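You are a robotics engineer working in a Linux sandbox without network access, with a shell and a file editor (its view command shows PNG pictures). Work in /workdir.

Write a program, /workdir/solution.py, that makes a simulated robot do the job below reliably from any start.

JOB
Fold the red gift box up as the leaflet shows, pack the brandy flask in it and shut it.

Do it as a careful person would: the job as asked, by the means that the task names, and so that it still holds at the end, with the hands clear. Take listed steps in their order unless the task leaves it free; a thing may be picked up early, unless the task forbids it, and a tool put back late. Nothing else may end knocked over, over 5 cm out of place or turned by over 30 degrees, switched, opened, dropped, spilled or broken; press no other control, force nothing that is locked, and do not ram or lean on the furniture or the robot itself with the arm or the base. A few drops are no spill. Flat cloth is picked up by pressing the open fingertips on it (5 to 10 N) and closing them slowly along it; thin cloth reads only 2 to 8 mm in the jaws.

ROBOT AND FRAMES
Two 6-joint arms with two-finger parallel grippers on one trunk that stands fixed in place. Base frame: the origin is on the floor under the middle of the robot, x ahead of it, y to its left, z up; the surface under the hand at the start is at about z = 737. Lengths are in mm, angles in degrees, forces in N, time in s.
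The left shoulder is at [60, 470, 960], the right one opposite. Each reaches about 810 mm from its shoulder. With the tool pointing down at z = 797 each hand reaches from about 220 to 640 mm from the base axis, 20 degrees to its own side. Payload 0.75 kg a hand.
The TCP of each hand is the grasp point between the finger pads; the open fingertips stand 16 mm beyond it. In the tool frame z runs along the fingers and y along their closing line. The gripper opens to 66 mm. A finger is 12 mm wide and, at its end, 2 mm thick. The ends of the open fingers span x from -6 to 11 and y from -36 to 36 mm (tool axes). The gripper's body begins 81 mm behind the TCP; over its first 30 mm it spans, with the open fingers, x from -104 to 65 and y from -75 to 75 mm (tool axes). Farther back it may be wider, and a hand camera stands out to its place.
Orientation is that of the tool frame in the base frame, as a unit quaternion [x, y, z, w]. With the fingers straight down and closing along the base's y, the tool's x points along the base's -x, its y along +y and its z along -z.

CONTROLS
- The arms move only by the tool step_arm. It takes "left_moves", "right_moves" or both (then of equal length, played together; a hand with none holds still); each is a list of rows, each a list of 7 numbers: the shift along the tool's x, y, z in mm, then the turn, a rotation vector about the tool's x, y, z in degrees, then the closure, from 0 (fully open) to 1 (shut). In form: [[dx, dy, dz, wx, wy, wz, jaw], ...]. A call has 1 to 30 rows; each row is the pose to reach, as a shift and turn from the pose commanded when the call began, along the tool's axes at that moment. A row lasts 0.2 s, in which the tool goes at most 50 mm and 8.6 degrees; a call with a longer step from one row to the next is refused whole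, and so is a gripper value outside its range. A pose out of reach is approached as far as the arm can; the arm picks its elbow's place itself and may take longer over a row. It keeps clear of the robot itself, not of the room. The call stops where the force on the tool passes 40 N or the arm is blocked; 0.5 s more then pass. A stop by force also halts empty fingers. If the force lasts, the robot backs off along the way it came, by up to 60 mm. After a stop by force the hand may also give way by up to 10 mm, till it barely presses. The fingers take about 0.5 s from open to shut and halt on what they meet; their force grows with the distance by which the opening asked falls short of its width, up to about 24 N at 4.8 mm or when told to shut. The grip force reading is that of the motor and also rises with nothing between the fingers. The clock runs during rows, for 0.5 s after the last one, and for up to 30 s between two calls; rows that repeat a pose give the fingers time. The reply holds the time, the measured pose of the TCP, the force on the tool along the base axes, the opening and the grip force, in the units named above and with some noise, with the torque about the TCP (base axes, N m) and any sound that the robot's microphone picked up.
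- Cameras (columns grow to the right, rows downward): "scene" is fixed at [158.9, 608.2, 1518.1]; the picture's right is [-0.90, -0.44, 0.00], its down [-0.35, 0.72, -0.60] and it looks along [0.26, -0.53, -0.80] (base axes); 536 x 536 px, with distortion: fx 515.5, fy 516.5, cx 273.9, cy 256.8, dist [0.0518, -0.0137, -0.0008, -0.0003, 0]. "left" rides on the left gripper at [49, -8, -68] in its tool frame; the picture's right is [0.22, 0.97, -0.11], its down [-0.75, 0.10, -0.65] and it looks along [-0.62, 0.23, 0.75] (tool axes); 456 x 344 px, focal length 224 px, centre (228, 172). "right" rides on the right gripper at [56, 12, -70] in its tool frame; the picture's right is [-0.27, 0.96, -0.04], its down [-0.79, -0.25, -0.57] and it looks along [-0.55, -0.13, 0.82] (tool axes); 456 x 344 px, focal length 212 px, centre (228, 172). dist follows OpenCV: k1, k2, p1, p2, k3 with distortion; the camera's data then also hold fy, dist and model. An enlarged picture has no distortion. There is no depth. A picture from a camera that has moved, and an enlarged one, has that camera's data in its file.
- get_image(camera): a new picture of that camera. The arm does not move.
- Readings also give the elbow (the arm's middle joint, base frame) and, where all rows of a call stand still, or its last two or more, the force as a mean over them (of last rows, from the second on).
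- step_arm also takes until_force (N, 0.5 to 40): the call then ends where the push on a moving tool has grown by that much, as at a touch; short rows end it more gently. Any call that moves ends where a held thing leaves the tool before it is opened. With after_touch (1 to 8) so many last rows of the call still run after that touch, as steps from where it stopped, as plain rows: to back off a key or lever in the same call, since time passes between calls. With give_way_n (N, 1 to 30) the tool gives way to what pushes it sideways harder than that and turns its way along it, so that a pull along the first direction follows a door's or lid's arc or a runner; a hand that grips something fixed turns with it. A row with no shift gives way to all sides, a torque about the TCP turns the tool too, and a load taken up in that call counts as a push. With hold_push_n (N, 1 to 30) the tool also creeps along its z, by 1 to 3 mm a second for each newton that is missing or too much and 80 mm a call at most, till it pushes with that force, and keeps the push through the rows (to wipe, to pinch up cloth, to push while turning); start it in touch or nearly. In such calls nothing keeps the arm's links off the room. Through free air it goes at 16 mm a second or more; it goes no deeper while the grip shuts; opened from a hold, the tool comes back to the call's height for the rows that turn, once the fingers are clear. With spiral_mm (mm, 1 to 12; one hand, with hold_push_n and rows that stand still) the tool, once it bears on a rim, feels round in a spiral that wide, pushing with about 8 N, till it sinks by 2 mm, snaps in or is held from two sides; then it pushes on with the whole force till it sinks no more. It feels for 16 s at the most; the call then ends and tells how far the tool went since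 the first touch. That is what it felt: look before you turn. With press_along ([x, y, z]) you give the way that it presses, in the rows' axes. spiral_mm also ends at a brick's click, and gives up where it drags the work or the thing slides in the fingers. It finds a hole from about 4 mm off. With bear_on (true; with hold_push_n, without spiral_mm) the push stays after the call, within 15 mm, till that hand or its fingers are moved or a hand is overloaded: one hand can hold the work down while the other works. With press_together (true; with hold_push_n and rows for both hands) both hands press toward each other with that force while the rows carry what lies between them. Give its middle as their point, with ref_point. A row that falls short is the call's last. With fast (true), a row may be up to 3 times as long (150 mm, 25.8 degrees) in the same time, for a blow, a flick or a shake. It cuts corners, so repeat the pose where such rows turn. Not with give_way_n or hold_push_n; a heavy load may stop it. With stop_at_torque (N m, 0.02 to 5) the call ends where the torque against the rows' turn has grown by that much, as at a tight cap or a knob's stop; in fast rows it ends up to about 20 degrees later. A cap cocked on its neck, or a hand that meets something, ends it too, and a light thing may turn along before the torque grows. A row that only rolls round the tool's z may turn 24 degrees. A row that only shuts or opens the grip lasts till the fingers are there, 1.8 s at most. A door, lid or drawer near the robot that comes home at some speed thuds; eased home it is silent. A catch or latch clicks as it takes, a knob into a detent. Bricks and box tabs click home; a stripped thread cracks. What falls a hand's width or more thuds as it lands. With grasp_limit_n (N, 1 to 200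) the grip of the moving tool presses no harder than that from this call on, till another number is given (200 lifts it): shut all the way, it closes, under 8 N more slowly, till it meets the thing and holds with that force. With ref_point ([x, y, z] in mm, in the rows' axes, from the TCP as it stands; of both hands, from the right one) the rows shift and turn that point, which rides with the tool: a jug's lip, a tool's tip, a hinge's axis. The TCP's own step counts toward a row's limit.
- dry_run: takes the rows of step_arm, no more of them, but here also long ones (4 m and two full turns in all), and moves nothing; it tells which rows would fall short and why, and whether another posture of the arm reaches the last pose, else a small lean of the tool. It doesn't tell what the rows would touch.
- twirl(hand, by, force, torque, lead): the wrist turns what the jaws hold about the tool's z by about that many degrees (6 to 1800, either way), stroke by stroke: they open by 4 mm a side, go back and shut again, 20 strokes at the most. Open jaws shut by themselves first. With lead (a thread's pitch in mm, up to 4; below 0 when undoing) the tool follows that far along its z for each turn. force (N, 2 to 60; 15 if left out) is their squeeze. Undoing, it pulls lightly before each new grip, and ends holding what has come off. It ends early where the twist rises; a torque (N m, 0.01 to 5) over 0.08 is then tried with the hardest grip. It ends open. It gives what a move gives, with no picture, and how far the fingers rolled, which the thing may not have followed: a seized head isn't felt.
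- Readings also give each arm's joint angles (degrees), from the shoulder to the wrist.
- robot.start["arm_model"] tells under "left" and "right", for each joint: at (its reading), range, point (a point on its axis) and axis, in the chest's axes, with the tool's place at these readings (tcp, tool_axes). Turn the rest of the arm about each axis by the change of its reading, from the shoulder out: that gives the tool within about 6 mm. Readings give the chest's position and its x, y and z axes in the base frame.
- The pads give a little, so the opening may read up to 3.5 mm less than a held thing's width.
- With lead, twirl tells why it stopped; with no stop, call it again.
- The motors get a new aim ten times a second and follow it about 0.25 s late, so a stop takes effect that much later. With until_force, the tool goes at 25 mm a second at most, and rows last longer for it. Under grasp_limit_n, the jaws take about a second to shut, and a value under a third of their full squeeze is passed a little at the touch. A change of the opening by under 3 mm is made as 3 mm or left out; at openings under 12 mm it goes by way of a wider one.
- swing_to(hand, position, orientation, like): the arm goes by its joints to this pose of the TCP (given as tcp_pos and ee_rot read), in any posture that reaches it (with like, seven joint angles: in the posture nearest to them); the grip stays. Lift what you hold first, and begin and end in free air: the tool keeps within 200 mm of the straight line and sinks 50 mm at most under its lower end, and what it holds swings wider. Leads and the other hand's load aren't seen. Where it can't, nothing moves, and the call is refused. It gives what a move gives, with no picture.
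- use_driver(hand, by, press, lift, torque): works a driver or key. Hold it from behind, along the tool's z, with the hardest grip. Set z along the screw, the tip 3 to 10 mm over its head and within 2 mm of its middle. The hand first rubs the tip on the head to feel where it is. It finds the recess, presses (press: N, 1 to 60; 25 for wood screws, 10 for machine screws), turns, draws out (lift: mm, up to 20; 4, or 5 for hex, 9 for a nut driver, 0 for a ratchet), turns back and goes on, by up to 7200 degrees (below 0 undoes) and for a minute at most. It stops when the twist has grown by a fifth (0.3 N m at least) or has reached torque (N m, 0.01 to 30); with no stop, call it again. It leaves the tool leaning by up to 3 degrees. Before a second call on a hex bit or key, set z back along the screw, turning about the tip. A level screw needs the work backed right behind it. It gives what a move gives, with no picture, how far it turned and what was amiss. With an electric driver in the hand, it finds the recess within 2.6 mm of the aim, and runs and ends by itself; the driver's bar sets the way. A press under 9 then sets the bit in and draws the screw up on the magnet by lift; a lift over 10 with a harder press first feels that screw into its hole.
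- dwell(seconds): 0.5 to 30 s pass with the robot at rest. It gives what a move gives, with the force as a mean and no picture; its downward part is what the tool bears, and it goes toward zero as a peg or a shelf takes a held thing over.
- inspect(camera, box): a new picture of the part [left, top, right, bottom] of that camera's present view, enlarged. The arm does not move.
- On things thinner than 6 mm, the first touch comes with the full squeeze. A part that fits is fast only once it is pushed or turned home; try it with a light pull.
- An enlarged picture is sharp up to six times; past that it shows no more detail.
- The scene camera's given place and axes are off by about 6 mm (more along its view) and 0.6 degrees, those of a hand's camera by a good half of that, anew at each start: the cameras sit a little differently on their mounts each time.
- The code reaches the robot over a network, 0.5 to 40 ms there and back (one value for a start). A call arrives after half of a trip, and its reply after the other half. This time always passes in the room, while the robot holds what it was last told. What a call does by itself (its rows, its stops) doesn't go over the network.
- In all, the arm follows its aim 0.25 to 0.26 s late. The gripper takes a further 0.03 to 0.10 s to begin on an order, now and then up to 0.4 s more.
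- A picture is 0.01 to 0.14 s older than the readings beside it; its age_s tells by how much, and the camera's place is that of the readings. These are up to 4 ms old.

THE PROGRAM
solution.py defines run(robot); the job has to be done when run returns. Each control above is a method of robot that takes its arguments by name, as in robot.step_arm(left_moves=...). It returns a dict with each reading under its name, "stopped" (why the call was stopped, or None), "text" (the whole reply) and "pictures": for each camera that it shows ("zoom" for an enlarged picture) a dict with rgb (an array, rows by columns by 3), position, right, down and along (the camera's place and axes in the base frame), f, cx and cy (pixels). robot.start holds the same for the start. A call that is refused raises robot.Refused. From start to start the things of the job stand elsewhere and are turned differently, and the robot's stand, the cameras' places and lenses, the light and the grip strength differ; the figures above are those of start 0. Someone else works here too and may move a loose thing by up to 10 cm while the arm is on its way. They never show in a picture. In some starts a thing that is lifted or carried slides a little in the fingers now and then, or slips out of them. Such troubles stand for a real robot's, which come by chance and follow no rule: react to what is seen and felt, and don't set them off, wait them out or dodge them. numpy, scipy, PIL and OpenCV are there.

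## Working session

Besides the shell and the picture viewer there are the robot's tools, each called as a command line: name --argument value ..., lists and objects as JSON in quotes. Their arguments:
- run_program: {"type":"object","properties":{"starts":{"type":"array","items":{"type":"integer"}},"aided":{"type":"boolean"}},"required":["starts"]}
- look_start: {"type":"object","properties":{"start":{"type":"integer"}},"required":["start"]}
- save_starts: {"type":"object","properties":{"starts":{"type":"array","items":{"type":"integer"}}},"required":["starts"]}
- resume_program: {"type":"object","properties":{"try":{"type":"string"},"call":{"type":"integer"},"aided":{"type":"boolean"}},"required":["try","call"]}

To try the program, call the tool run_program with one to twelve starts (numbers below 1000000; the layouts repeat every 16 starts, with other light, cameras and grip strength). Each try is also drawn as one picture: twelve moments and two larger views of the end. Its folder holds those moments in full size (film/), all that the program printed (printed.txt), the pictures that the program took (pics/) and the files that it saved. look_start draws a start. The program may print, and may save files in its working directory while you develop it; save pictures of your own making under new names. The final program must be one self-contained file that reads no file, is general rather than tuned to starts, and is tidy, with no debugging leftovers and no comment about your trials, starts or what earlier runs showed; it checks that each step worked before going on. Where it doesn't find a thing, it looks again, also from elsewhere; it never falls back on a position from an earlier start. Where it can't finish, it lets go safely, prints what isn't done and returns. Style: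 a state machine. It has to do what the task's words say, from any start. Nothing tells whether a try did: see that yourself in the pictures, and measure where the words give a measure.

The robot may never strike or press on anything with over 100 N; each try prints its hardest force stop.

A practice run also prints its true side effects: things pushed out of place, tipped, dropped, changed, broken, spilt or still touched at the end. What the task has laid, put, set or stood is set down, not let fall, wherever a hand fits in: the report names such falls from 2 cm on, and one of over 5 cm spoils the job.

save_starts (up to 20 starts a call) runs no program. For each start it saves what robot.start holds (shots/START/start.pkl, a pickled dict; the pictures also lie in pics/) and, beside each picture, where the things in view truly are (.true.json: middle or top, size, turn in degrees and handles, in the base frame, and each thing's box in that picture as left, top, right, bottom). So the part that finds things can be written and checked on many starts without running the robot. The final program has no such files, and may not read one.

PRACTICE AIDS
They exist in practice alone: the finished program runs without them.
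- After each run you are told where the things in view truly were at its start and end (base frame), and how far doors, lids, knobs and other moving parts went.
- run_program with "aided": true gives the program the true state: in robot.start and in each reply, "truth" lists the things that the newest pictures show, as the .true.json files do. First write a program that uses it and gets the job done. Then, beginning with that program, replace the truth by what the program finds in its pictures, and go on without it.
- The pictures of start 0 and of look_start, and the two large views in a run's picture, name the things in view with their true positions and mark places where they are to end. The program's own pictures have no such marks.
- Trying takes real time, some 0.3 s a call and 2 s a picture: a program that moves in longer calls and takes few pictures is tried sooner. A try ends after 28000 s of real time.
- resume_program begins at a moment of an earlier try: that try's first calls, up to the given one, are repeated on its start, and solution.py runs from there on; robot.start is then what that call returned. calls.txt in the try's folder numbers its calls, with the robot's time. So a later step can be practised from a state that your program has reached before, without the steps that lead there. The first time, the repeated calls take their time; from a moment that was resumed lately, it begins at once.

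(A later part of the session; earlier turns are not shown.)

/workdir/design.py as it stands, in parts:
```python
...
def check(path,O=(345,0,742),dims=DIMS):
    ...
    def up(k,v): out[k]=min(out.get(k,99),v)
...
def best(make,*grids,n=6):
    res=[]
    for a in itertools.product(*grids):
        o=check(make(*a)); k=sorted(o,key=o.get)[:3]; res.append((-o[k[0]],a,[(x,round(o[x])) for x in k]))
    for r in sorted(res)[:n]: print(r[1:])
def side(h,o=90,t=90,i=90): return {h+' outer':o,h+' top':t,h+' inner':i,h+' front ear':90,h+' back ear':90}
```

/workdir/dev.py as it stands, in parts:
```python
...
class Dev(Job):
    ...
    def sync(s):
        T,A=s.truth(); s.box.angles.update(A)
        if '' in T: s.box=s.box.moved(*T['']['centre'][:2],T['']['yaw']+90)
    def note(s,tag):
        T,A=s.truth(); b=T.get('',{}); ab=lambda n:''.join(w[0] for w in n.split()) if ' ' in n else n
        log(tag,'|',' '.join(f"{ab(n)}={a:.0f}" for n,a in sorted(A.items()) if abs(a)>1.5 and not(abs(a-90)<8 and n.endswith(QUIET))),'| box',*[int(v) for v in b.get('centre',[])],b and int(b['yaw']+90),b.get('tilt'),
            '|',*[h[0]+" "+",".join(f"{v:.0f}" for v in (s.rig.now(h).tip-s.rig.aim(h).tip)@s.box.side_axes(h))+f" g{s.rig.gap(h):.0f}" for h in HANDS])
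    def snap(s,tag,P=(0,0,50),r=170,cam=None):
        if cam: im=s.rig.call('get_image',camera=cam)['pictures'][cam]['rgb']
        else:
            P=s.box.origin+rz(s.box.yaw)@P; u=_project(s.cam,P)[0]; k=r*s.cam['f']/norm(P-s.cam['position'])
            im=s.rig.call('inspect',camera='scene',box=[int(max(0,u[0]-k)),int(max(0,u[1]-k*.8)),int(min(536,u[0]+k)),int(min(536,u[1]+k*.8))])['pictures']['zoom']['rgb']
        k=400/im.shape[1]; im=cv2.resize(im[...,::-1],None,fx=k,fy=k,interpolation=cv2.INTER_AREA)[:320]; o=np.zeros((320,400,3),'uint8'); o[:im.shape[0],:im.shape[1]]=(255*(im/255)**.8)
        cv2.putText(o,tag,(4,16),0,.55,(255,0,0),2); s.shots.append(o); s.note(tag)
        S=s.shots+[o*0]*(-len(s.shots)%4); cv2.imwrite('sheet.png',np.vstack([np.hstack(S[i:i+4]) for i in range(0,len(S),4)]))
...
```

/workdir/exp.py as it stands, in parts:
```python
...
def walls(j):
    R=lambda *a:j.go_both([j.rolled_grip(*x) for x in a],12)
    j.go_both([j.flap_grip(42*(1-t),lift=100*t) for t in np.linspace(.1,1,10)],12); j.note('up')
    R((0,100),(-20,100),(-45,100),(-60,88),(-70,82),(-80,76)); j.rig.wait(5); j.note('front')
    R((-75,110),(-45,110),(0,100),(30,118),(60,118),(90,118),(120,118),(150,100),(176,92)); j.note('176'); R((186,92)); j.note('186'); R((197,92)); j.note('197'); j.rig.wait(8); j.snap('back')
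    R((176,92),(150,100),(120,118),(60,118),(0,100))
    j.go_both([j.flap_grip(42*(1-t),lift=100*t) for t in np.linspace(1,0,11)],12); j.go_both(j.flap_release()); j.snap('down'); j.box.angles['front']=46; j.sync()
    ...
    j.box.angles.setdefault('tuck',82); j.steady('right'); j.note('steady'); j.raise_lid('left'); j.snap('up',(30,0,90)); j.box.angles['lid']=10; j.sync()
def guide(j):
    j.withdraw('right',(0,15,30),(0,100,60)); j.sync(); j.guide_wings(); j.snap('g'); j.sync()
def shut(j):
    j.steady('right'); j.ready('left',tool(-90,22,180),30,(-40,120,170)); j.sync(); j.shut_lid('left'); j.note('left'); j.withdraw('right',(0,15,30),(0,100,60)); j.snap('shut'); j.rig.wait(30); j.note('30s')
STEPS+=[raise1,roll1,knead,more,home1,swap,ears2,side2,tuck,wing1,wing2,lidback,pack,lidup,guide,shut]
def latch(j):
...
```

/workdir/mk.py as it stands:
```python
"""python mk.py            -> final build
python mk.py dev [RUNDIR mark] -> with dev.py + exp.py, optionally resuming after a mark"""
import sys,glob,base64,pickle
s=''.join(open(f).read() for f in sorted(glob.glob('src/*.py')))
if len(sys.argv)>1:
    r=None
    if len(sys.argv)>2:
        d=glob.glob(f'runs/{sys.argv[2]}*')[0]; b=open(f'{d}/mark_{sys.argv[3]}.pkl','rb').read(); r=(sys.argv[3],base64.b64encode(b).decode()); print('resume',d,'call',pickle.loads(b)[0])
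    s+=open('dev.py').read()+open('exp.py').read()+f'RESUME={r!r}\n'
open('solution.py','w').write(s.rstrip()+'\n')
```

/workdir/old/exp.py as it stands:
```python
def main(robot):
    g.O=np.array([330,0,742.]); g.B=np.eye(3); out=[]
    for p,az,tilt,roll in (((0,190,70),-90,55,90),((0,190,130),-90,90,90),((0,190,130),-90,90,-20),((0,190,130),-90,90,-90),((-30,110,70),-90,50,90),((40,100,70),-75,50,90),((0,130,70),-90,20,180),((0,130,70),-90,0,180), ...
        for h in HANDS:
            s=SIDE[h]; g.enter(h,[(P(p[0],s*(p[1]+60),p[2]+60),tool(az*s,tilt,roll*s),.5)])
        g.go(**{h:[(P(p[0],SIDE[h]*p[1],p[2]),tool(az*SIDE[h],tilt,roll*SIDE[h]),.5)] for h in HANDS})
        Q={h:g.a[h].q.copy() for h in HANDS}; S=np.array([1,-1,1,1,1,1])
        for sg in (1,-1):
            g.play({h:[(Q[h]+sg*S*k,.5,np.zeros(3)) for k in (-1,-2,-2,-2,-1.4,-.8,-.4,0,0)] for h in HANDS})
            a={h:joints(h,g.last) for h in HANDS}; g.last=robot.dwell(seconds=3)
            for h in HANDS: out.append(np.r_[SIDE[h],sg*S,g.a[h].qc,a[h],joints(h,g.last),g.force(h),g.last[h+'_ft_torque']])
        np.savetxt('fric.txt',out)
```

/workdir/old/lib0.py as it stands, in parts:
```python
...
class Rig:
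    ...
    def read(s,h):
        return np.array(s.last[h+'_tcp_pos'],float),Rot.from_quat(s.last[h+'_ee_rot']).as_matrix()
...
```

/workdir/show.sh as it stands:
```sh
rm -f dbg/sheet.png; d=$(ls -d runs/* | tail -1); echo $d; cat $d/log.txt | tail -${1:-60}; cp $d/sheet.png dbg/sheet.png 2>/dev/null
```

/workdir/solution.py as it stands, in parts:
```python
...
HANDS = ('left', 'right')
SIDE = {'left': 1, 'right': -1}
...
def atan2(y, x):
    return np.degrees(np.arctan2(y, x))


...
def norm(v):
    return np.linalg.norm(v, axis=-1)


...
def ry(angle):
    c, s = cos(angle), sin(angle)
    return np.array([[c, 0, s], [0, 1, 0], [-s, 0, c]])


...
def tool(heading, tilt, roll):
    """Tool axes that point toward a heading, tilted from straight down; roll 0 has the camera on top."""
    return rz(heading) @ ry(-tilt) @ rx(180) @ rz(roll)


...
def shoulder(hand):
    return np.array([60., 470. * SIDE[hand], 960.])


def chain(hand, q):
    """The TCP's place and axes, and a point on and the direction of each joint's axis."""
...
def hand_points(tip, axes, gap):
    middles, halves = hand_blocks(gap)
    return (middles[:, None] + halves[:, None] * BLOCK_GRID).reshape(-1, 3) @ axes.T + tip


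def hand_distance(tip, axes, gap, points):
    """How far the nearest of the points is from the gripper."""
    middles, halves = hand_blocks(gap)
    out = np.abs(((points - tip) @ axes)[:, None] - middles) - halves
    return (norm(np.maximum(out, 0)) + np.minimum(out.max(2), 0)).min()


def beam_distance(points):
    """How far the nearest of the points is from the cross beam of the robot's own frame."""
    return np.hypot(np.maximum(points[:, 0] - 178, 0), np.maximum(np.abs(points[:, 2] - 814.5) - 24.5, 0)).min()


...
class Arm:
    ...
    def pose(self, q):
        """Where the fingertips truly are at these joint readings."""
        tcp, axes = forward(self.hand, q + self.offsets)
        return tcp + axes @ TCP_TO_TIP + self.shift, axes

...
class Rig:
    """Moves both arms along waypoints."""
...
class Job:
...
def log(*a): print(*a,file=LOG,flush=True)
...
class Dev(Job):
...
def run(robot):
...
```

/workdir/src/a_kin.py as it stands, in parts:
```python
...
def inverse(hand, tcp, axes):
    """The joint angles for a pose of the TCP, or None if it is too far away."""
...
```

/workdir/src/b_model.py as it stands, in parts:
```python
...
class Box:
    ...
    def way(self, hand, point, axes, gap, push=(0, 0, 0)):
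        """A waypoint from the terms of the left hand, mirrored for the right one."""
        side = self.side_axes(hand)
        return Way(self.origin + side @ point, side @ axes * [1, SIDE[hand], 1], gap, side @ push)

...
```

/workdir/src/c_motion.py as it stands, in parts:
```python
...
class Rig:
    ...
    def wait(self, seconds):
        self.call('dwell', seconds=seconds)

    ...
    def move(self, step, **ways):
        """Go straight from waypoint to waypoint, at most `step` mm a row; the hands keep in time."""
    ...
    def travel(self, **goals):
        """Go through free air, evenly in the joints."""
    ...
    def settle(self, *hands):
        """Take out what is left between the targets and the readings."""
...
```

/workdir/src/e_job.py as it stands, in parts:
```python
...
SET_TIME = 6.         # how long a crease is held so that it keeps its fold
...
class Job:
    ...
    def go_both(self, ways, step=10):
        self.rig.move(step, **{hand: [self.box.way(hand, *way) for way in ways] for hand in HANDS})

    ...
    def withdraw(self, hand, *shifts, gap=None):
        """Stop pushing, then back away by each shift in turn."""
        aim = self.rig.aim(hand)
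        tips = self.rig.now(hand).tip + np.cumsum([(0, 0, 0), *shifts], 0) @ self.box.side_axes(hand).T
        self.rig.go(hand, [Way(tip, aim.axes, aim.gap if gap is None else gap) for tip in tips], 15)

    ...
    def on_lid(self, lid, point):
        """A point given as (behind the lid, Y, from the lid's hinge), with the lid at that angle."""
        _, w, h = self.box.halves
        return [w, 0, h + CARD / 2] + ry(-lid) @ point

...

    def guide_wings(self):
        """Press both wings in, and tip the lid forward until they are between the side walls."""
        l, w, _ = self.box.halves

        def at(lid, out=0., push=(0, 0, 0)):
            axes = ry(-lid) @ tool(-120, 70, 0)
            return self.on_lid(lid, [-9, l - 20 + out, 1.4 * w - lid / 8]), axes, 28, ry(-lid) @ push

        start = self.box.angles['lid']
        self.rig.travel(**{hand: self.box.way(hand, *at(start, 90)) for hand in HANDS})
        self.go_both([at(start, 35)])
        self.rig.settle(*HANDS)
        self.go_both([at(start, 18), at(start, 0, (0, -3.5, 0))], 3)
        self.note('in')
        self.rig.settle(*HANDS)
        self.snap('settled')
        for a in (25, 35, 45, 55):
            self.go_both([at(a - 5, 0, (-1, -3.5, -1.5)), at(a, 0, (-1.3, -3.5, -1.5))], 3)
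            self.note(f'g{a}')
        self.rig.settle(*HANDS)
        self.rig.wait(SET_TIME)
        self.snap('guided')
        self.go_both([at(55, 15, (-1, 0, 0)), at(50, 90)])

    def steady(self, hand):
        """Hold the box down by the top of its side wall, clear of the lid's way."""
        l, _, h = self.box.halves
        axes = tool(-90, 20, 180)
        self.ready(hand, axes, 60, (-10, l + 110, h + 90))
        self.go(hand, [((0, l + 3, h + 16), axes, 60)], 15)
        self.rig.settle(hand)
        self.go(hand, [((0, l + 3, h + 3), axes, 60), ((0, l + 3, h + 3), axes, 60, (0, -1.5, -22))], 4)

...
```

resume_program --try "045_start1" --call 181 --aided true

```text
start 1: the program ran to its end; ended at 762 s after 112 calls; force stops 0; side effects: gift box lid is still touched; gift box flap is still touched; gift box hangs over the edge; picture: runs/057_start1/film.png
truly, at the start (base frame, mm): red gift box middle [386.0, -28.0, 744.0], turned -104.0 degrees; brandy flask middle [417.0, -240.0, 755.0], turned -163.0 degrees; red gift box inside top [390.0, -29.0, 745.0], turned -104.0 degrees; red gift box left front ear middle [345.0, 97.0, 744.0], turned to -0.0 degrees (shut 90.0, open 0.0); red gift box left outer wall middle [414.0, 85.0, 744.0], turned to -0.0 degrees (shut 90.0, open 0.0); red gift box left wall top middle [420.0, 110.0, 744.0], turned to 0.0 degrees (shut 90.0, open 0.0); red gift box left inner wall middle [426.0, 134.0, 744.0], turned to 0.0 degrees (shut 90.0, open 0.0); red gift box front wall middle [317.0, -11.0, 744.0], turned to 0.0 degrees (shut 90.0, open 0.0); red gift box left back ear middle [481.0, 63.0, 744.0], turned to 0.0 degrees (shut 90.0, open 0.0); red gift box back wall middle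 [456.0, -46.0, 744.0], turned to -0.0 degrees (shut 90.0, open 0.0); red gift box left lid wing middle [548.0, 33.0, 744.0], turned to 0.0 degrees (shut 90.0, open 0.0); red gift box right inner wall middle [346.0, -191.0, 744.0], turned to 0.0 degrees (shut 90.0, open 0.0); red gift box right front ear middle [291.0, -120.0, 744.0], turned to -0.0 degrees (shut 90.0, open 0.0); red gift box right back ear middle [427.0, -154.0, 744.0], turned to 0.0 degrees (shut 90.0, open 0.0); red gift box right wall top middle [352.0, -167.0, 744.0], turned to 0.0 degrees (shut 90.0, open 0.0); red gift box right outer wall middle [358.0, -142.0, 744.0], turned to -0.0 degrees (shut 90.0, open 0.0)
truly, at the end (base frame, mm): red gift box middle [277.0, -7.0, 744.0], turned -68.0 degrees; brandy flask middle [283.0, -8.0, 758.0], turned -70.0 degrees; red gift box inside top [281.0, -6.0, 745.0], turned -68.0 degrees; red gift box tuck flap middle [266.0, -12.0, 848.0], turned to 128.0 degrees (shut 90.0, open 0.0); red gift box lid middle [296.0, 0.0, 828.0], turned to 33.3 degrees (shut 90.0, open 0.0); red gift box right wall top middle [311.0, -92.0, 788.0], turned to 95.2 degrees (shut 90.0, open 0.0); red gift box right outer wall middle [313.0, -95.0, 766.0], turned to 89.4 degrees (shut 90.0, open 0.0); red gift box right inner wall middle [310.0, -88.0, 766.0], turned to 83.8 degrees (shut 90.0, open 0.0); red gift box right lid wing middle [334.0, -90.0, 829.0], turned to -6.9 degrees (shut 90.0, open 0.0); red gift box left lid wing middle [251.0, 82.0, 821.0], turned to 53.5 degrees (shut 90.0, open 0.0); red gift box left wall top middle [243.0, 77.0, 788.0], turned to 96.2 degrees (shut 90.0, open 0.0); red gift box front wall middle [231.0, -26.0, 766.0], turned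 to 89.5 degrees (shut 90.0, open 0.0); red gift box back wall middle [322.0, 11.0, 767.0], turned to 91.7 degrees (shut 90.0, open 0.0); red gift box left inner wall middle [244.0, 74.0, 766.0], turned to 82.9 degrees (shut 90.0, open 0.0); red gift box left outer wall middle [242.0, 80.0, 766.0], turned to 89.3 degrees (shut 90.0, open 0.0); red gift box left front ear middle [217.0, 66.0, 765.0], turned to 89.4 degrees (shut 90.0, open 0.0)
truly, parts that move: red gift box left front ear turns from 90 (shut) to 0 (open) degrees: -0 at the start, -0 to 89.4 on the way, 89.4 at the end; red gift box left outer wall turns from 90 (shut) to 0 (open) degrees: -0 at the start, -0 to 89.4 on the way, 89.3 at the end; red gift box left wall top turns from 90 (shut) to 0 (open) degrees: 0 at the start, 0 to 96.2 on the way, 96.2 at the end; red gift box left inner wall turns from 90 (shut) to 0 (open) degrees: 0 at the start, 0 to 85.7 on the way, 82.9 at the end; red gift box front wall turns from 90 (shut) to 0 (open) degrees: 0 at the start, 0 to 91.2 on the way, 89.5 at the end; red gift box left back ear turns from 90 (shut) to 0 (open) degrees: 0 at the start, 0 to 89.4 on the way, 89.4 at the end; red gift box back wall turns from 90 (shut) to 0 (open) degrees: -0 at the start, -0 to 91.7 on the way, 91.7 at the end; red gift box left lid wing turns from 90 (shut) to 0 (open) degrees: 0 at the start, 0 to 103.4 on the way, 53.5 at the end
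```

```bash
cd /workdir && sh show.sh | grep -v "^MARK\|^grip\|^over\|^open\|^twisted"
```

```text
runs/057_start1
pinched | lid=-2 tuck=2 | box 348 1 744 1 0 | l -1,2,1 g2 r 0,-0,1 g2
tuck | lid=-58 tuck=126 | box 348 1 744 1 0 | l -1,2,1 g2 r 1,0,-2 g2
wing | lid=-33 rw=58 | box 347 1 744 1 0 | l -2,2,1 g2 r 0,2,2 g16
left | lid=-33 rw=58 tuck=73 | box 352 -2 744 1 0 | l 1,-2,7 g20 r 0,2,2 g16
hold | lid=-32 rw=58 tuck=73 | box 355 -3 744 1 0 | l 1,-2,8 g20 r 1,-0,1 g2
wing | lw=58 lid=-32 rw=58 tuck=73 | box 355 -3 744 1 0 | l 0,1,1 g16 r 1,0,1 g2
in | lw=58 lid=-32 rw=58 tuck=73 | box 354 -3 744 1 0 | l 0,1,1 g16 r -0,-1,3 g53
out | lw=58 lid=-32 rw=58 tuck=73 | box 356 -3 744 2 0 | l 0,1,1 g16 r -0,-2,-0 g57
steady | lw=58 lid=-32 rw=51 tuck=73 | box 357 -3 744 3 0 | l 1,1,1 g16 r -2,1,-2 g60
held | lw=58 lid=24 rw=-50 tuck=73 | box 343 1 744 11 0 | l -6,-3,1 g66 r -3,-0,-2 g60
up | lw=58 rw=-13 tuck=74 | box 343 1 744 11 0 | l -0,0,-1 g66 r -3,-0,-2 g60
in | lw=60 lid=4 rw=-5 tuck=74 | box 331 -10 744 18 0 | l -4,-4,4 g28 r -9,-13,2 g28
settled | lw=60 lid=4 rw=-5 tuck=74 | box 331 -10 744 18 0 | l -1,-1,1 g28 r -2,-2,-1 g28
g25 | lw=60 lid=11 rw=-5 tuck=74 | box 321 -16 744 18 0 | l -3,0,-3 g28 r -3,-0,-4 g28
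g35 | lw=60 lid=11 rw=-5 tuck=74 | box 314 -19 744 14 0 | l -1,0,-2 g28 r -2,1,-4 g28
g45 | lw=60 lid=14 rw=-8 tuck=74 | box 311 -21 744 13 0 | l 0,1,-3 g28 r 0,3,-2 g28
g55 | lw=60 lid=14 rw=-4 tuck=73 | box 297 -24 744 16 0 | l 1,2,-2 g28 r 0,2,-2 g28
guided | lw=60 lid=14 rw=-4 tuck=73 | box 297 -24 744 17 0 | l 0,-0,-0 g28 r 0,1,-1 g28
g | lw=60 lid=4 rw=4 tuck=73 | box 296 -25 744 16 0 | l 3,-0,2 g28 r 5,8,2 g28
a | lw=60 lid=8 rw=5 tuck=118 | box 286 -4 744 20 0 | l -3,-0,-2 g31 r -19,2,-19 g60
b | lw=60 lid=6 rw=5 tuck=118 | box 286 -4 744 20 0 | l -1,-0,-1 g31 r -19,2,-19 g60
w58 | lw=57 lid=33 rw=-7 tuck=132 | box 281 -6 744 22 0 | l 22,0,5 g32 r -19,2,-19 g60
  TEXT 293 ["left hand out of reach, approached as far as the arm can: row 3 (row 3: the arm would meet the robot's body; short by 4.0 mm and 2.0 degrees)"]
['File "solution.py", line 937, in shut', 'File "solution.py", line 737, in shut_lid', 'File "solution.py", line 492, in go'] <run_path>.Trouble: a move ended early: out of reach
```

```bash
cd /workdir
cat > fake.py <<'E'
"""offline dry run of a dev solution.py: checks reach, beam, table, hand-hand clearance and the hand's body against the box (angles from FAKE in exp.py)"""
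import runpy,pickle,os
G=runpy.run_path('solution.py',run_name='x')['run'].__globals__; globals().update({k:v for k,v in G.items() if k[:2]!='__'})
class Fake:
    class Refused(Exception): pass
    def __init__(s): s.start=pickle.load(open('/workdir/shots/1/start.pkl','rb'))
    def any(s,**k): return {'text':'time','stopped':None,'truth':[],'pictures':{**s.start['pictures'],'zoom':s.start['pictures']['scene']}}
    inspect=dwell=get_image=step_arm=swing_to=any
Rig.joints=lambda g,h:g.arms[h].target if g.arms[h].target is not None else np.array([-SIDE[h]*15,-15,105,0,90,0.])
Rig.gap=lambda g,h:max(2,g.arms[h].gap)
Job.lower_tip=lambda j,h:np.zeros(3)
play=Rig.play
def checked(g,paths):
    worst={}; up=lambda k,v:worst.__setitem__(k,min(worst.get(k,1e9),v))
    for i in range(max(map(len,paths.values()))):
        A={}
        for h in HANDS:
            q,gap=paths[h][i][:2] if h in paths else (g.arms[h].target,g.arms[h].gap); A[h]=(*g.arms[h].pose(q),gap); P=hand_points(*A[h])
            up(h[0]+'table',P[:225,2].min()-742); up(h[0]+'beam',beam_distance(P)); up(h[0]+'q4',q[4]-4); up(h[0]+'reach',535-norm(chain(h,q)[2][3]-shoulder(h)))
        up('hands',min(hand_distance(*A[a],hand_points(*A[b])) for a,b in (HANDS,HANDS[::-1])))
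    bad={k:round(v) for k,v in worst.items() if v<8}
    if bad: log('!!',bad)
    play(g,paths)
Rig.play=checked; Dev.note=lambda j,t:log(t); Dev.mark=lambda j,t:log('#'+t)
os.chdir('/tmp'); run(Fake()); print(' ; '.join(open('/workdir/log.txt').read().split('\n')))
E
cat > /tmp/d.py <<'E'
exec(open('design.py').read())
A=lambda lid,wg=58,t=72:{**side('left'),**side('right'),'front':90,'back':90,'lid':lid,'tuck':t,'left wing':wg,'right wing':wg}
def mk(hy,ft):
  def path(l,w,h):
    H=((-w,l-hy,h-28),tool(-90,30,180),3)
    for p in ((2,0,15),(-6,0,67),(-23,0,95),(-33,100,125)): yield {'left':H,'right':(p,tool(-90,ft,180),56)},A(-33),('front',)
  return path
best(mk,(54,46,40),(20,28,35,42),n=5)
def path(l,w,h):
    H=((-w,l-46,h-28),tool(-90,30,180),3)
    for lid in (-33,0,32):
        r=np.array([w,0,h+1.5])+ry(-lid)@[0,0,2*w-2.7]+[2+max(lid,0)/3.5,0,-14]
        yield {'left':H,'right':(r+[-33,15,0],tool(-90,45,180),66)},A(lid),('front','lid')
print({k:round(v) for k,v in check(path).items() if v<15})
def mk(y,st,lean):
  def path(l,w,h):
    S=((0,l+3,h+3),tool(-90,st,180),60)
    for lid,out in ((45,40),(45,0),(60,0),(76,0)):
        on=lambda p:np.array([w,0,h+1.5])+ry(-lid)@(np.array(p)+[0,0,out]); L=2*w-2.7; r=h-19
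        f=on([0,0,L]+ry(-116)@[1.5,0,r]); b=on([2.5,0,L-r]); a=b-f
        yield {'right':S,'left':((f+b)/2+[0,y,0],ry(-atan2(a[2],a[0]))@tool(-90,lean,180),norm(a))},A(lid,90,116),('tuck','lid','right top','right outer','right inner','ear')
  return path
best(mk,(25,5),(20,30),(22,35),n=8)
E
python /tmp/d.py
```

```text
((40, 20), [('hands', -2), ('l:left inner', -2), ('l:left top', -2)])
((40, 28), [('r:lid', -3), ('r:back', -3), ('l:left inner', -2)])
((46, 28), [('r:lid', -3), ('r:back', -3), ('l:left inner', 0)])
((54, 28), [('r:lid', -3), ('r:back', -3), ('r:right wing', 1)])
((46, 20), [('hands', -4), ('r:lid', 0), ('l:left inner', 0)])
{'l:front': 9, 'l:lid': -10, 'l:tuck': -5, 'l:left front ear': 12, 'l:left wing': -12, 'l:left outer': 6, 'l:left top': 0, 'l:left inner': 0, 'r:lid': 10, 'r:tuck': 2, 'r:right wing': 6}
((25, 20, 22), [('l:front', -3), ('beam', 0), ('r:right wing', 7)])
((25, 30, 22), [('l:front', -3), ('beam', 0), ('r:right wing', 8)])
((25, 20, 35), [('l:front', -4), ('l:q', 0), ('beam', 3)])
((25, 30, 35), [('l:front', -4), ('l:q', 0), ('beam', 3)])
((5, 20, 35), [('l:front', -4), ('l:q', -1), ('beam', 3)])
((5, 30, 35), [('l:front', -4), ('l:q', -1), ('beam', 3)])
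((5, 20, 22), [('l:front', -4), ('beam', 0), ('hands', 6)])
((5, 30, 22), [('l:front', -4), ('beam', 0), ('r:right wing', 8)])
```

```bash
cd /workdir
python - <<'E'
s=open('src/e_job.py').read()
a=s.index("    def guide_wings"); b=s.index("    def steady")
s=s[:a]+'''    def guide_wings(self):
        """Press both wings in, and draw the lid forward by the tuck until they are between the side walls."""
        l, w, h = self.box.halves

        def at(lid, out=0., push=(0, 0, 0)):
            axes = ry(-lid) @ tool(-90, 56, 90)
            return self.on_lid(lid, [6 - .6 * h, l - 27, 2 * w - 22.5]) - out * axes[:, 2], axes, 50, ry(-lid) @ push

        start = self.box.angles['lid']
        self.rig.travel(**{hand: self.box.way(hand, *at(start, 100)) for hand in HANDS})
        self.go_both([at(start, 40)])
        self.rig.settle(*HANDS)
        self.go_both([at(start, 22), at(start + 4, 12, (0, -2.5, 0)), at(start + 14, 0, (-.3, -3.5, -1))], 3)
        self.snap('in')
        for a in (-10, 5, 20, 32, 44, 54):
            self.go_both([at(a - 6, 0, (-1, -3.5, -1.5)), at(a, 0, (-1, -3.5, -1.5))], 3)
            self.note(f'g{a}')
            if a == 20: self.rig.settle(*HANDS); self.snap('20')
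        self.rig.settle(*HANDS)
        self.rig.wait(SET_TIME)
        self.snap('guided')
        self.go_both([at(52, 15), at(50, 100)])

'''+s[b:]
open('src/e_job.py','w').write(s)
s=open('exp.py').read()
s=s.replace("def guide(j):\n    j.withdraw('right',(0,15,30),(0,100,60)); ","def guide(j):\n    ").replace("lidup,guide,shut]","guide,shut]").replace("j.guide_wings(); j.snap('g'); j.sync()","j.guide_wings(); j.snap('g'); j.box.angles['lid']=45; j.sync(); assert j.box.angles['lid']>38")
open('exp.py','w').write(s)
E
cat > /tmp/d.py <<'E'
exec(open('design.py').read())
A=lambda lid,wg=58,t=72:{**side('left'),**side('right'),'front':90,'back':90,'lid':lid,'tuck':t,'left wing':wg,'right wing':wg}
def mk(ro):
  def path(l,w,h):
    for lid in (-33,-10,20,40,54):
        p=np.array([w,0,h+1.5])+ry(-lid)@[6-.6*h,l-27,2*w-22.5]; ax=ry(-lid)@tool(-90,56,ro)
        yield {x:(p,ax,50) for x in HANDS},A(lid,100,90),('wing','tuck')
  return path
best(mk,(90,-90))
E
python /tmp/d.py; python mk.py dev 057 pack && python fake.py
```

```text
((90,), [('r:q', -3), ('l:q', 1), ('l:left outer', 3)])
((-90,), [('l:q', -3), ('r:q', -3), ('beam', 0)])
resume runs/057_start1 call 236
in ; g-10 ; g5 ; g20 ; 20 ; g32 ; g44 ; g54 ; guided ; g ; #guide ; a ; b ; w58 ; w64 ; w70 ; !! {'lbeam': 7} ; w76 ; in ; rel ; 90 ; 14N ; left ; shut ; 30s ; #shut ; 
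```

```bash
cd /workdir && cat > /tmp/d.py <<'E'
exec(open('design.py').read())
l,w,h=94,49,45
for ro in (90,-90):
  for lid in (-33,-10,20,40,54):
    p=np.array([w,0,h+1.5])+ry(-lid)@[6-.6*h,l-27,2*w-22.5]+[355,0,742]; ax=ry(-lid)@tool(-90,56,ro); print(ro,lid,inverse('left',p-16*ax[:,2],ax))
E
python /tmp/d.py
```

```text
90 -33 [-27.  42.  84. -70.  69.  -7.]
90 -10 [-32.  30. 103. -78.  50.  19.]
90 20 [ -41.   23.  123. -119.   35.   78.]
90 40 [ -48.   26.  131. -155.   44.  125.]
90 54 [ -52.   33.  134. -170.   58.  146.]
-90 -33 [-27.  42.  84. -70.  69. 173.]
-90 -10 [ -32.   30.  103.  -78.   50. -161.]
-90 20 [ -41.   23.  123. -119.   35. -102.]
-90 40 [ -48.   26.  131. -155.   44.  -55.]
-90 54 [ -52.   33.  134. -170.   58.  -34.]
```

```bash
cd /workdir && sed -i 's/ax=ry(-lid)@tool(-90,56,ro)/ax=ry(-lid)@tool(-90,56,ro)@ry(.3*lid)/; s/(90,-90)/(90,)/' /tmp/d.py && python /tmp/d.py && sed -i 's/axes = ry(-lid) @ tool(-90, 56, 90)$/axes = ry(-lid) @ tool(-90, 56, 90) @ ry(.3 * lid)/' src/e_job.py && python mk.py dev 057 pack && python fake.py
```

```text
90 -33 [-29.  36.  92. -71.  57.  -7.]
90 -10 [-33.  29. 105. -81.  47.  21.]
90 20 [ -39.   24.  119. -102.   37.   64.]
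90 40 [ -44.   24.  125. -125.   34.  100.]
90 54 [ -47.   26.  129. -144.   35.  127.]
resume runs/057_start1 call 236
in ; g-10 ; g5 ; g20 ; 20 ; g32 ; g44 ; g54 ; guided ; g ; #guide ; a ; b ; w58 ; w64 ; w70 ; !! {'lbeam': 7} ; w76 ; in ; rel ; 90 ; 14N ; left ; shut ; 30s ; #shut ; 
```

resume_program --try "057_start1" --call 236 --aided true

```text
start 1: the program ran to its end; ended at 689 s after 24 calls; force stops 0; side effects: none; picture: runs/058_start1/film.png
truly, at the start (base frame, mm): red gift box middle [386.0, -28.0, 744.0], turned -104.0 degrees; brandy flask middle [417.0, -240.0, 755.0], turned -163.0 degrees; red gift box inside top [390.0, -29.0, 745.0], turned -104.0 degrees; red gift box left front ear middle [345.0, 97.0, 744.0], turned to -0.0 degrees (shut 90.0, open 0.0); red gift box left outer wall middle [414.0, 85.0, 744.0], turned to -0.0 degrees (shut 90.0, open 0.0); red gift box left wall top middle [420.0, 110.0, 744.0], turned to 0.0 degrees (shut 90.0, open 0.0); red gift box left inner wall middle [426.0, 134.0, 744.0], turned to 0.0 degrees (shut 90.0, open 0.0); red gift box front wall middle [317.0, -11.0, 744.0], turned to 0.0 degrees (shut 90.0, open 0.0); red gift box left back ear middle [481.0, 63.0, 744.0], turned to 0.0 degrees (shut 90.0, open 0.0); red gift box back wall middle [456.0, -46.0, 744.0], turned to -0.0 degrees (shut 90.0, open 0.0); red gift box left lid wing middle [548.0, 33.0, 744.0], turned to 0.0 degrees (shut 90.0, open 0.0); red gift box right inner wall middle [346.0, -191.0, 744.0], turned to 0.0 degrees (shut 90.0, open 0.0); red gift box right front ear middle [291.0, -120.0, 744.0], turned to -0.0 degrees (shut 90.0, open 0.0); red gift box right back ear middle [427.0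, -154.0, 744.0], turned to 0.0 degrees (shut 90.0, open 0.0); red gift box right wall top middle [352.0, -167.0, 744.0], turned to 0.0 degrees (shut 90.0, open 0.0); red gift box right outer wall middle [358.0, -142.0, 744.0], turned to -0.0 degrees (shut 90.0, open 0.0)
truly, at the end (base frame, mm): red gift box middle [356.0, -2.0, 744.0], turned -88.0 degrees; brandy flask middle [357.0, -3.0, 758.0], turned -88.0 degrees; red gift box inside top [360.0, -2.0, 745.0], turned -88.0 degrees; red gift box left wall top middle [353.0, 89.0, 788.0], turned to 93.4 degrees (shut 90.0, open 0.0); red gift box right wall top middle [359.0, -93.0, 788.0], turned to 95.0 degrees (shut 90.0, open 0.0); red gift box left lid wing middle [410.0, 89.0, 838.0], turned to 64.4 degrees (shut 90.0, open 0.0); red gift box right lid wing middle [416.0, -90.0, 838.0], turned to 63.6 degrees (shut 90.0, open 0.0); red gift box right front ear middle [331.0, -94.0, 765.0], turned to 89.4 degrees (shut 90.0, open 0.0); red gift box left outer wall middle [352.0, 92.0, 766.0], turned to 89.4 degrees (shut 90.0, open 0.0); red gift box right outer wall middle [359.0, -97.0, 766.0], turned to 89.4 degrees (shut 90.0, open 0.0); red gift box left inner wall middle [353.0, 85.0, 767.0], turned to 85.7 degrees (shut 90.0, open 0.0); red gift box right inner wall middle [359.0, -90.0, 766.0], turned to 84.0 degrees (shut 90.0, open 0.0); red gift box front wall middle [307.0, -4.0, 766.0], turned to 89.4 degrees (shut 90.0, open 0.0); red gift box tuck flap middle [432.0, 0.0, 887.0], turned to 73.5 degrees (shut 90.0, open 0.0); red gift box lid middle [425.0, 0.0, 832.0], turned to -25.9 degrees (shut 90.0, open 0.0); red gift box back wall middle [405.0, -1.0, 766.0], turned to 90.3 degrees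 (shut 90.0, open 0.0)
truly, parts that move: red gift box left front ear turns from 90 (shut) to 0 (open) degrees: -0 at the start, -0 to -0 on the way, -0 at the end; red gift box left outer wall turns from 90 (shut) to 0 (open) degrees: -0 at the start, -0 to 89.4 on the way, 89.4 at the end; red gift box left wall top turns from 90 (shut) to 0 (open) degrees: 0 at the start, 0 to 93.4 on the way, 93.4 at the end; red gift box left inner wall turns from 90 (shut) to 0 (open) degrees: 0 at the start, 0 to 85.7 on the way, 85.7 at the end; red gift box front wall turns from 90 (shut) to 0 (open) degrees: 0 at the start, 0 to 91.2 on the way, 89.4 at the end; red gift box left back ear turns from 90 (shut) to 0 (open) degrees: 0 at the start, 0 to 89.4 on the way, 89.4 at the end; red gift box back wall turns from 90 (shut) to 0 (open) degrees: -0 at the start, -0 to 90.3 on the way, 90.3 at the end; red gift box left lid wing turns from 90 (shut) to 0 (open) degrees: 0 at the start, 0 to 114.9 on the way, 64.4 at the end
```

```bash
cd /workdir && sh show.sh
```

```text
runs/058_start1
in | lw=113 lid=-22 rw=111 tuck=98 | box 356 -2 744 2 0 | l -7,-7,0 g50 r -9,-8,-0 g51
g-10 | lw=115 lid=-15 rw=113 tuck=99 | box 356 -2 744 2 0 | l -12,-10,-0 g50 r -14,-11,-1 g51
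g5 | lw=64 lid=-26 rw=64 tuck=74 | box 356 -2 744 2 0 | l -13,-10,-2 g50 r -15,-12,-3 g51
g20 | lw=64 lid=-26 rw=64 tuck=74 | box 356 -2 744 2 0 | l -10,-9,-1 g50 r -12,-9,-3 g51
20 | lw=64 lid=-26 rw=64 tuck=74 | box 356 -2 744 2 0 | l -1,-0,-0 g50 r -2,-3,2 g51
g32 | lw=64 lid=-26 rw=64 tuck=74 | box 356 -2 744 2 0 | l 2,0,2 g50 r 1,-1,2 g51
g44 | lw=64 lid=-26 rw=64 tuck=74 | box 356 -2 744 2 0 | l 3,1,1 g50 r 4,0,3 g51
g54 | lw=64 lid=-26 rw=64 tuck=74 | box 356 -2 744 2 0 | l 6,1,2 g50 r 5,1,3 g51
guided | lw=64 lid=-26 rw=64 tuck=74 | box 356 -2 744 2 0 | l 0,0,-0 g50 r -1,0,-0 g51
g | lw=64 lid=-26 rw=64 tuck=74 | box 356 -2 744 2 0 | l 5,5,-1 g50 r 5,5,-1 g51
['File "solution.py", line 934, in guide'] AssertionError
```

View /workdir/dbg/sheet.png

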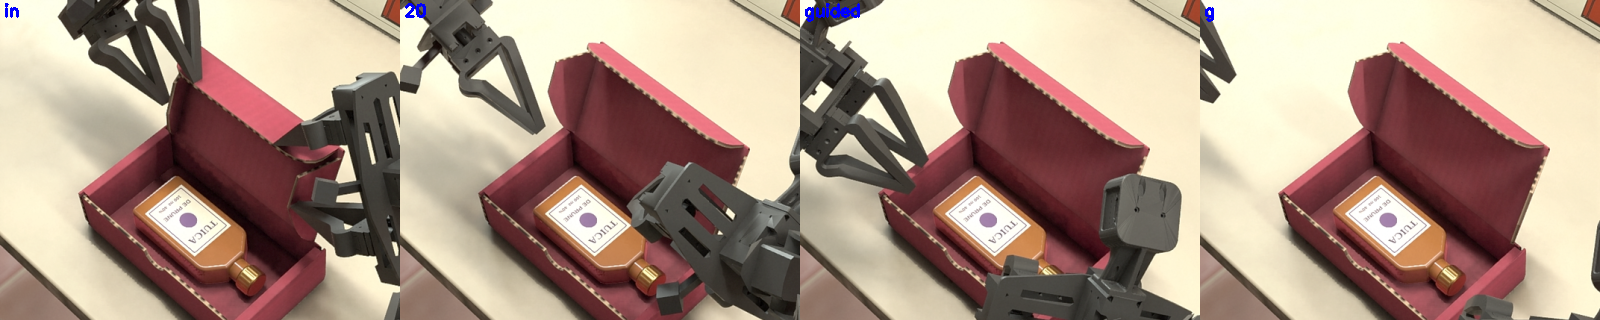

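```bash
cd /workdir
python - <<'E'
s=open('src/e_job.py').read()
a=s.index("    def guide_wings"); b=s.index("    def steady")
s=s[:a]+'''    def guide_wings(self):
        """Press both wings in and tip the lid forward until they are between the side walls.

        The left hand's spare finger pushes the lid from behind; the right one's bears on the tuck and holds the box down.
        """
        l, w, h = self.box.halves

        def ways(lid, out, inward):
            behind, above = ry(-lid) @ tool(-120, 70, 0), ry(-lid) @ tool(-90, 56, 90) @ ry(.3 * lid)
            fork = self.on_lid(lid, [-9, l - 19 + out, 1.4 * w - lid / 8])
            prong = self.on_lid(lid, [7 - .6 * h, l - 26, 2 * w - 21]) - 1.2 * out * above[:, 2]
            return {'left': self.box.way('left', fork, behind, 28, ry(-lid) @ [-.4 * inward, -inward, 0]),
                    'right': self.box.way('right', prong, above, 50, ry(-lid) @ [0, -inward, -inward])}

        def go(step, *stages):
            self.rig.move(step, **{hand: [ways(*stage)[hand] for stage in stages] for hand in HANDS})

        start = self.box.angles['lid']
        self.rig.travel(**ways(start, 85, 0))
        go(10, (start, 35, 0))
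        self.rig.settle(*HANDS)
        go(3, (start, 20, 0), (start + 3, 10, 1), (start + 14, 0, 2))
        self.note('in')
        for a in (-5, 12, 28, 42, 54):
            self.rig.settle(*HANDS)
            go(3, (a - 7, 0, 2), (a, 0, 2))
            self.note(f'g{a}')
            if a == 28: self.snap('28')
        self.rig.settle(*HANDS)
        self.rig.wait(SET_TIME)
        self.snap('guided')
        go(10, (52, 15, 0), (50, 85, 0))

'''+s[b:]
open('src/e_job.py','w').write(s)
s=open('exp.py').read()
s=s.replace("def guide(j):\n    ","def guide(j):\n    j.withdraw('left',(0,70,0)); ")
open('exp.py','w').write(s)
E
python mk.py dev 057 pack && python fake.py
```

```text
resume runs/057_start1 call 236
!! {'lreach': 6} ; !! {'lreach': 0} ; in ; g-5 ; g12 ; g28 ; 28 ; g42 ; g54 ; guided ; g ; #guide ; a ; b ; w58 ; w64 ; w70 ; !! {'lbeam': 7} ; w76 ; in ; rel ; 90 ; 14N ; left ; shut ; 30s ; #shut ; 
```

resume_program --try "057_start1" --call 236 --aided true

```text
start 1: the program ran to its end; ended at 693 s after 28 calls; force stops 0; side effects: none; picture: runs/059_start1/film.png
truly, at the start (base frame, mm): red gift box middle [386.0, -28.0, 744.0], turned -104.0 degrees; brandy flask middle [417.0, -240.0, 755.0], turned -163.0 degrees; red gift box inside top [390.0, -29.0, 745.0], turned -104.0 degrees; red gift box left front ear middle [345.0, 97.0, 744.0], turned to -0.0 degrees (shut 90.0, open 0.0); red gift box left outer wall middle [414.0, 85.0, 744.0], turned to -0.0 degrees (shut 90.0, open 0.0); red gift box left wall top middle [420.0, 110.0, 744.0], turned to 0.0 degrees (shut 90.0, open 0.0); red gift box left inner wall middle [426.0, 134.0, 744.0], turned to 0.0 degrees (shut 90.0, open 0.0); red gift box front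 wall middle [317.0, -11.0, 744.0], turned to 0.0 degrees (shut 90.0, open 0.0); red gift box left back ear middle [481.0, 63.0, 744.0], turned to 0.0 degrees (shut 90.0, open 0.0); red gift box back wall middle [456.0, -46.0, 744.0], turned to -0.0 degrees (shut 90.0, open 0.0); red gift box left lid wing middle [548.0, 33.0, 744.0], turned to 0.0 degrees (shut 90.0, open 0.0); red gift box right inner wall middle [346.0, -191.0, 744.0], turned to 0.0 degrees (shut 90.0, open 0.0); red gift box right front ear middle [291.0, -120.0, 744.0], turned to -0.0 degrees (shut 90.0, open 0.0); red gift box right back ear middle [427.0, -154.0, 744.0], turned to 0.0 degrees (shut 90.0, open 0.0); red gift box right wall top middle [352.0, -167.0, 744.0], turned to 0.0 degrees (shut 90.0, open 0.0); red gift box right outer wall middle [358.0, -142.0, 744.0], turned to -0.0 degrees (shut 90.0, open 0.0)
truly, at the end (base frame, mm): red gift box middle [356.0, -1.0, 744.0], turned -86.0 degrees; brandy flask middle [358.0, -2.0, 758.0], turned -86.0 degrees; red gift box inside top [360.0, 0.0, 745.0], turned -86.0 degrees; red gift box left lid wing middle [364.0, 90.0, 826.0], turned to 62.0 degrees (shut 90.0, open 0.0); red gift box left wall top middle [350.0, 90.0, 788.0], turned to 93.4 degrees (shut 90.0, open 0.0); red gift box left outer wall middle [350.0, 93.0, 766.0], turned to 89.4 degrees (shut 90.0, open 0.0); red gift box left inner wall middle [350.0, 86.0, 767.0], turned to 85.7 degrees (shut 90.0, open 0.0); red gift box right lid wing middle [377.0, -90.0, 826.0], turned to 59.7 degrees (shut 90.0, open 0.0); red gift box right wall top middle [362.0, -92.0, 788.0], turned to 95.0 degrees (shut 90.0, open 0.0); red gift box right front ear middle [334.0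, -93.0, 765.0], turned to 89.4 degrees (shut 90.0, open 0.0); red gift box right outer wall middle [363.0, -95.0, 766.0], turned to 89.4 degrees (shut 90.0, open 0.0); red gift box right inner wall middle [362.0, -88.0, 766.0], turned to 84.1 degrees (shut 90.0, open 0.0); red gift box tuck flap middle [344.0, -2.0, 871.0], turned to 73.5 degrees (shut 90.0, open 0.0); red gift box lid middle [383.0, 1.0, 831.0], turned to 25.0 degrees (shut 90.0, open 0.0); red gift box back wall middle [405.0, 3.0, 766.0], turned to 91.2 degrees (shut 90.0, open 0.0); red gift box front wall middle [307.0, -4.0, 766.0], turned to 89.4 degrees (shut 90.0, open 0.0)
truly, parts that move: red gift box left front ear turns from 90 (shut) to 0 (open) degrees: -0 at the start, -0 to -0 on the way, -0 at the end; red gift box left outer wall turns from 90 (shut) to 0 (open) degrees: -0 at the start, -0 to 89.4 on the way, 89.4 at the end; red gift box left wall top turns from 90 (shut) to 0 (open) degrees: 0 at the start, 0 to 93.4 on the way, 93.4 at the end; red gift box left inner wall turns from 90 (shut) to 0 (open) degrees: 0 at the start, 0 to 85.7 on the way, 85.7 at the end; red gift box front wall turns from 90 (shut) to 0 (open) degrees: 0 at the start, 0 to 89.4 on the way, 89.4 at the end; red gift box left back ear turns from 90 (shut) to 0 (open) degrees: 0 at the start, 0 to 89.4 on the way, 89.4 at the end; red gift box back wall turns from 90 (shut) to 0 (open) degrees: -0 at the start, -0 to 91.2 on the way, 91.2 at the end; red gift box left lid wing turns from 90 (shut) to 0 (open) degrees: 0 at the start, 0 to 108.4 on the way, 62 at the end
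```

```bash
cd /workdir && sh show.sh
```

```text
runs/059_start1
in | lw=106 lid=-18 rw=95 tuck=87 | box 354 -3 744 2 0 | l -4,-2,-3 g28 r -2,0,-1 g51
g-5 | lw=104 lid=-8 rw=95 tuck=89 | box 354 -2 744 2 0 | l -1,-0,0 g28 r -0,-1,-1 g51
g12 | lw=104 lid=8 rw=94 tuck=92 | box 354 -2 744 2 0 | l 0,-0,1 g28 r 2,-0,-0 g51
g28 | lw=103 lid=24 rw=91 tuck=91 | box 354 -2 744 2 0 | l 0,-0,0 g28 r 1,0,2 g51
28 | lw=103 lid=24 rw=91 tuck=91 | box 354 -2 744 2 0 | l 0,-0,0 g28 r 1,0,2 g51
g42 | lw=103 lid=39 rw=90 tuck=95 | box 355 -2 744 3 0 | l -1,-0,0 g28 r 2,0,1 g51
g54 | lw=103 lid=52 rw=88 tuck=93 | box 356 -1 744 3 0 | l -0,0,0 g28 r 1,1,1 g51
guided | lw=103 lid=52 rw=87 tuck=92 | box 356 -1 744 3 0 | l 0,0,0 g28 r 0,1,0 g51
g | lw=62 lid=25 rw=60 tuck=74 | box 356 -1 744 4 0 | l 6,3,-0 g28 r -2,1,-1 g51
['File "solution.py", line 944, in guide'] AssertionError
```

```bash
cd /workdir
python - <<'E'
s=open('src/e_job.py').read()
a=s.index("        self.rig.settle(*HANDS)\n        self.rig.wait(SET_TIME)\n        self.snap('guided')"); b=s.index("    def steady")
s=s[:a]+'''        self.rig.go('right', [ways(54, 85, 0)['right']])
        self.go('left', [on_top(57, -140), on_top(60, -160), on_top(68, -160), on_top(77, -160)], 3)
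        self.rig.settle('left')
        self.rig.wait(SET_TIME)
        self.snap('guided')
        self.withdraw('left', (10, 0, 30), (15, 60, 60))

'''+s[b:]
s=s.replace('''        def go(step, *stages):''','''        def on_top(lid, heading):
            axes = ry(-lid) @ tool(heading, 70, 0)
            return self.on_lid(lid, [3, l - 26, 1.4 * w - 7]) + 14 * axes[:, 1], axes, 28, (0, 0, -3)

        def go(step, *stages):''')
open('src/e_job.py','w').write(s)
E
python -c "
exec(open('design.py').read()); print(tool(-120,70,0)[:,1]*100)"; python mk.py dev 057 pack && python fake.py
```

```text
[-87.  50.   0.]
resume runs/057_start1 call 236
!! {'lreach': 6} ; !! {'lreach': 0} ; in ; g-5 ; g12 ; g28 ; 28 ; g42 ; g54 ; guided ; g ; #guide ; a ; b ; w58 ; w64 ; w70 ; !! {'lbeam': 7} ; w76 ; in ; rel ; 90 ; 14N ; left ; shut ; 30s ; #shut ; 
```

resume_program --try "057_start1" --call 236 --aided true

```text
start 1: the program ran to its end; ended at 704 s after 36 calls; force stops 0; side effects: none; picture: runs/060_start1/film.png
truly, at the start (base frame, mm): red gift box middle [386.0, -28.0, 744.0], turned -104.0 degrees; brandy flask middle [417.0, -240.0, 755.0], turned -163.0 degrees; red gift box inside top [390.0, -29.0, 745.0], turned -104.0 degrees; red gift box left front ear middle [345.0, 97.0, 744.0], turned to -0.0 degrees (shut 90.0, open 0.0); red gift box left outer wall middle [414.0, 85.0, 744.0], turned to -0.0 degrees (shut 90.0, open 0.0); red gift box left wall top middle [420.0, 110.0, 744.0], turned to 0.0 degrees (shut 90.0, open 0.0); red gift box left inner wall middle [426.0, 134.0, 744.0], turned to 0.0 degrees (shut 90.0, open 0.0); red gift box front wall middle [317.0, -11.0, 744.0], turned to 0.0 degrees (shut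 90.0, open 0.0); red gift box left back ear middle [481.0, 63.0, 744.0], turned to 0.0 degrees (shut 90.0, open 0.0); red gift box back wall middle [456.0, -46.0, 744.0], turned to -0.0 degrees (shut 90.0, open 0.0); red gift box left lid wing middle [548.0, 33.0, 744.0], turned to 0.0 degrees (shut 90.0, open 0.0); red gift box right inner wall middle [346.0, -191.0, 744.0], turned to 0.0 degrees (shut 90.0, open 0.0); red gift box right front ear middle [291.0, -120.0, 744.0], turned to -0.0 degrees (shut 90.0, open 0.0); red gift box right back ear middle [427.0, -154.0, 744.0], turned to 0.0 degrees (shut 90.0, open 0.0); red gift box right wall top middle [352.0, -167.0, 744.0], turned to 0.0 degrees (shut 90.0, open 0.0); red gift box right outer wall middle [358.0, -142.0, 744.0], turned to -0.0 degrees (shut 90.0, open 0.0)
truly, at the end (base frame, mm): red gift box middle [324.0, -11.0, 744.0], turned -63.0 degrees; brandy flask middle [329.0, -10.0, 758.0], turned -66.0 degrees; red gift box inside top [327.0, -10.0, 745.0], turned -63.0 degrees; red gift box right lid wing middle [381.0, -84.0, 828.0], turned to 59.7 degrees (shut 90.0, open 0.0); red gift box left lid wing middle [298.0, 77.0, 828.0], turned to 61.4 degrees (shut 90.0, open 0.0); red gift box right wall top middle [365.0, -92.0, 788.0], turned to 95.0 degrees (shut 90.0, open 0.0); red gift box right front ear middle [340.0, -105.0, 765.0], turned to 89.4 degrees (shut 90.0, open 0.0); red gift box right outer wall middle [367.0, -95.0, 766.0], turned to 89.4 degrees (shut 90.0, open 0.0); red gift box right inner wall middle [364.0, -89.0, 766.0], turned to 84.1 degrees (shut 90.0, open 0.0); red gift box tuck flap middle [318.0, -14.0, 874.0], turned to 73.3 degrees (shut 90.0, open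 0.0); red gift box lid middle [351.0, 3.0, 833.0], turned to 21.7 degrees (shut 90.0, open 0.0); red gift box left wall top middle [283.0, 70.0, 788.0], turned to 93.4 degrees (shut 90.0, open 0.0); red gift box front wall middle [280.0, -34.0, 766.0], turned to 89.4 degrees (shut 90.0, open 0.0); red gift box left outer wall middle [281.0, 73.0, 766.0], turned to 89.4 degrees (shut 90.0, open 0.0); red gift box left inner wall middle [284.0, 67.0, 767.0], turned to 85.7 degrees (shut 90.0, open 0.0); red gift box back wall middle [367.0, 11.0, 766.0], turned to 90.9 degrees (shut 90.0, open 0.0)
truly, parts that move: red gift box left front ear turns from 90 (shut) to 0 (open) degrees: -0 at the start, -0 to -0 on the way, -0 at the end; red gift box left outer wall turns from 90 (shut) to 0 (open) degrees: -0 at the start, -0 to 89.4 on the way, 89.4 at the end; red gift box left wall top turns from 90 (shut) to 0 (open) degrees: 0 at the start, 0 to 93.4 on the way, 93.4 at the end; red gift box left inner wall turns from 90 (shut) to 0 (open) degrees: 0 at the start, 0 to 85.7 on the way, 85.7 at the end; red gift box front wall turns from 90 (shut) to 0 (open) degrees: 0 at the start, 0 to 89.4 on the way, 89.4 at the end; red gift box left back ear turns from 90 (shut) to 0 (open) degrees: 0 at the start, 0 to 89.4 on the way, 89.4 at the end; red gift box back wall turns from 90 (shut) to 0 (open) degrees: -0 at the start, -0 to 91.7 on the way, 90.9 at the end; red gift box left lid wing turns from 90 (shut) to 0 (open) degrees: 0 at the start, 0 to 106.3 on the way, 61.4 at the end
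```

```bash
cd /workdir && sh show.sh | tail -n +8
```

```text
g54 | lw=104 lid=50 rw=89 tuck=90 | box 357 -1 744 5 0 | l 0,-1,1 g28 r 3,1,2 g51
guided | lw=61 lid=22 rw=60 tuck=73 | box 324 -11 744 27 0 | l -0,-1,-0 g28 r -0,-2,0 g51
g | lw=61 lid=22 rw=60 tuck=73 | box 324 -11 744 27 0 | l 2,-2,4 g28 r -0,-2,0 g51
['File "solution.py", line 950, in guide'] AssertionError
```

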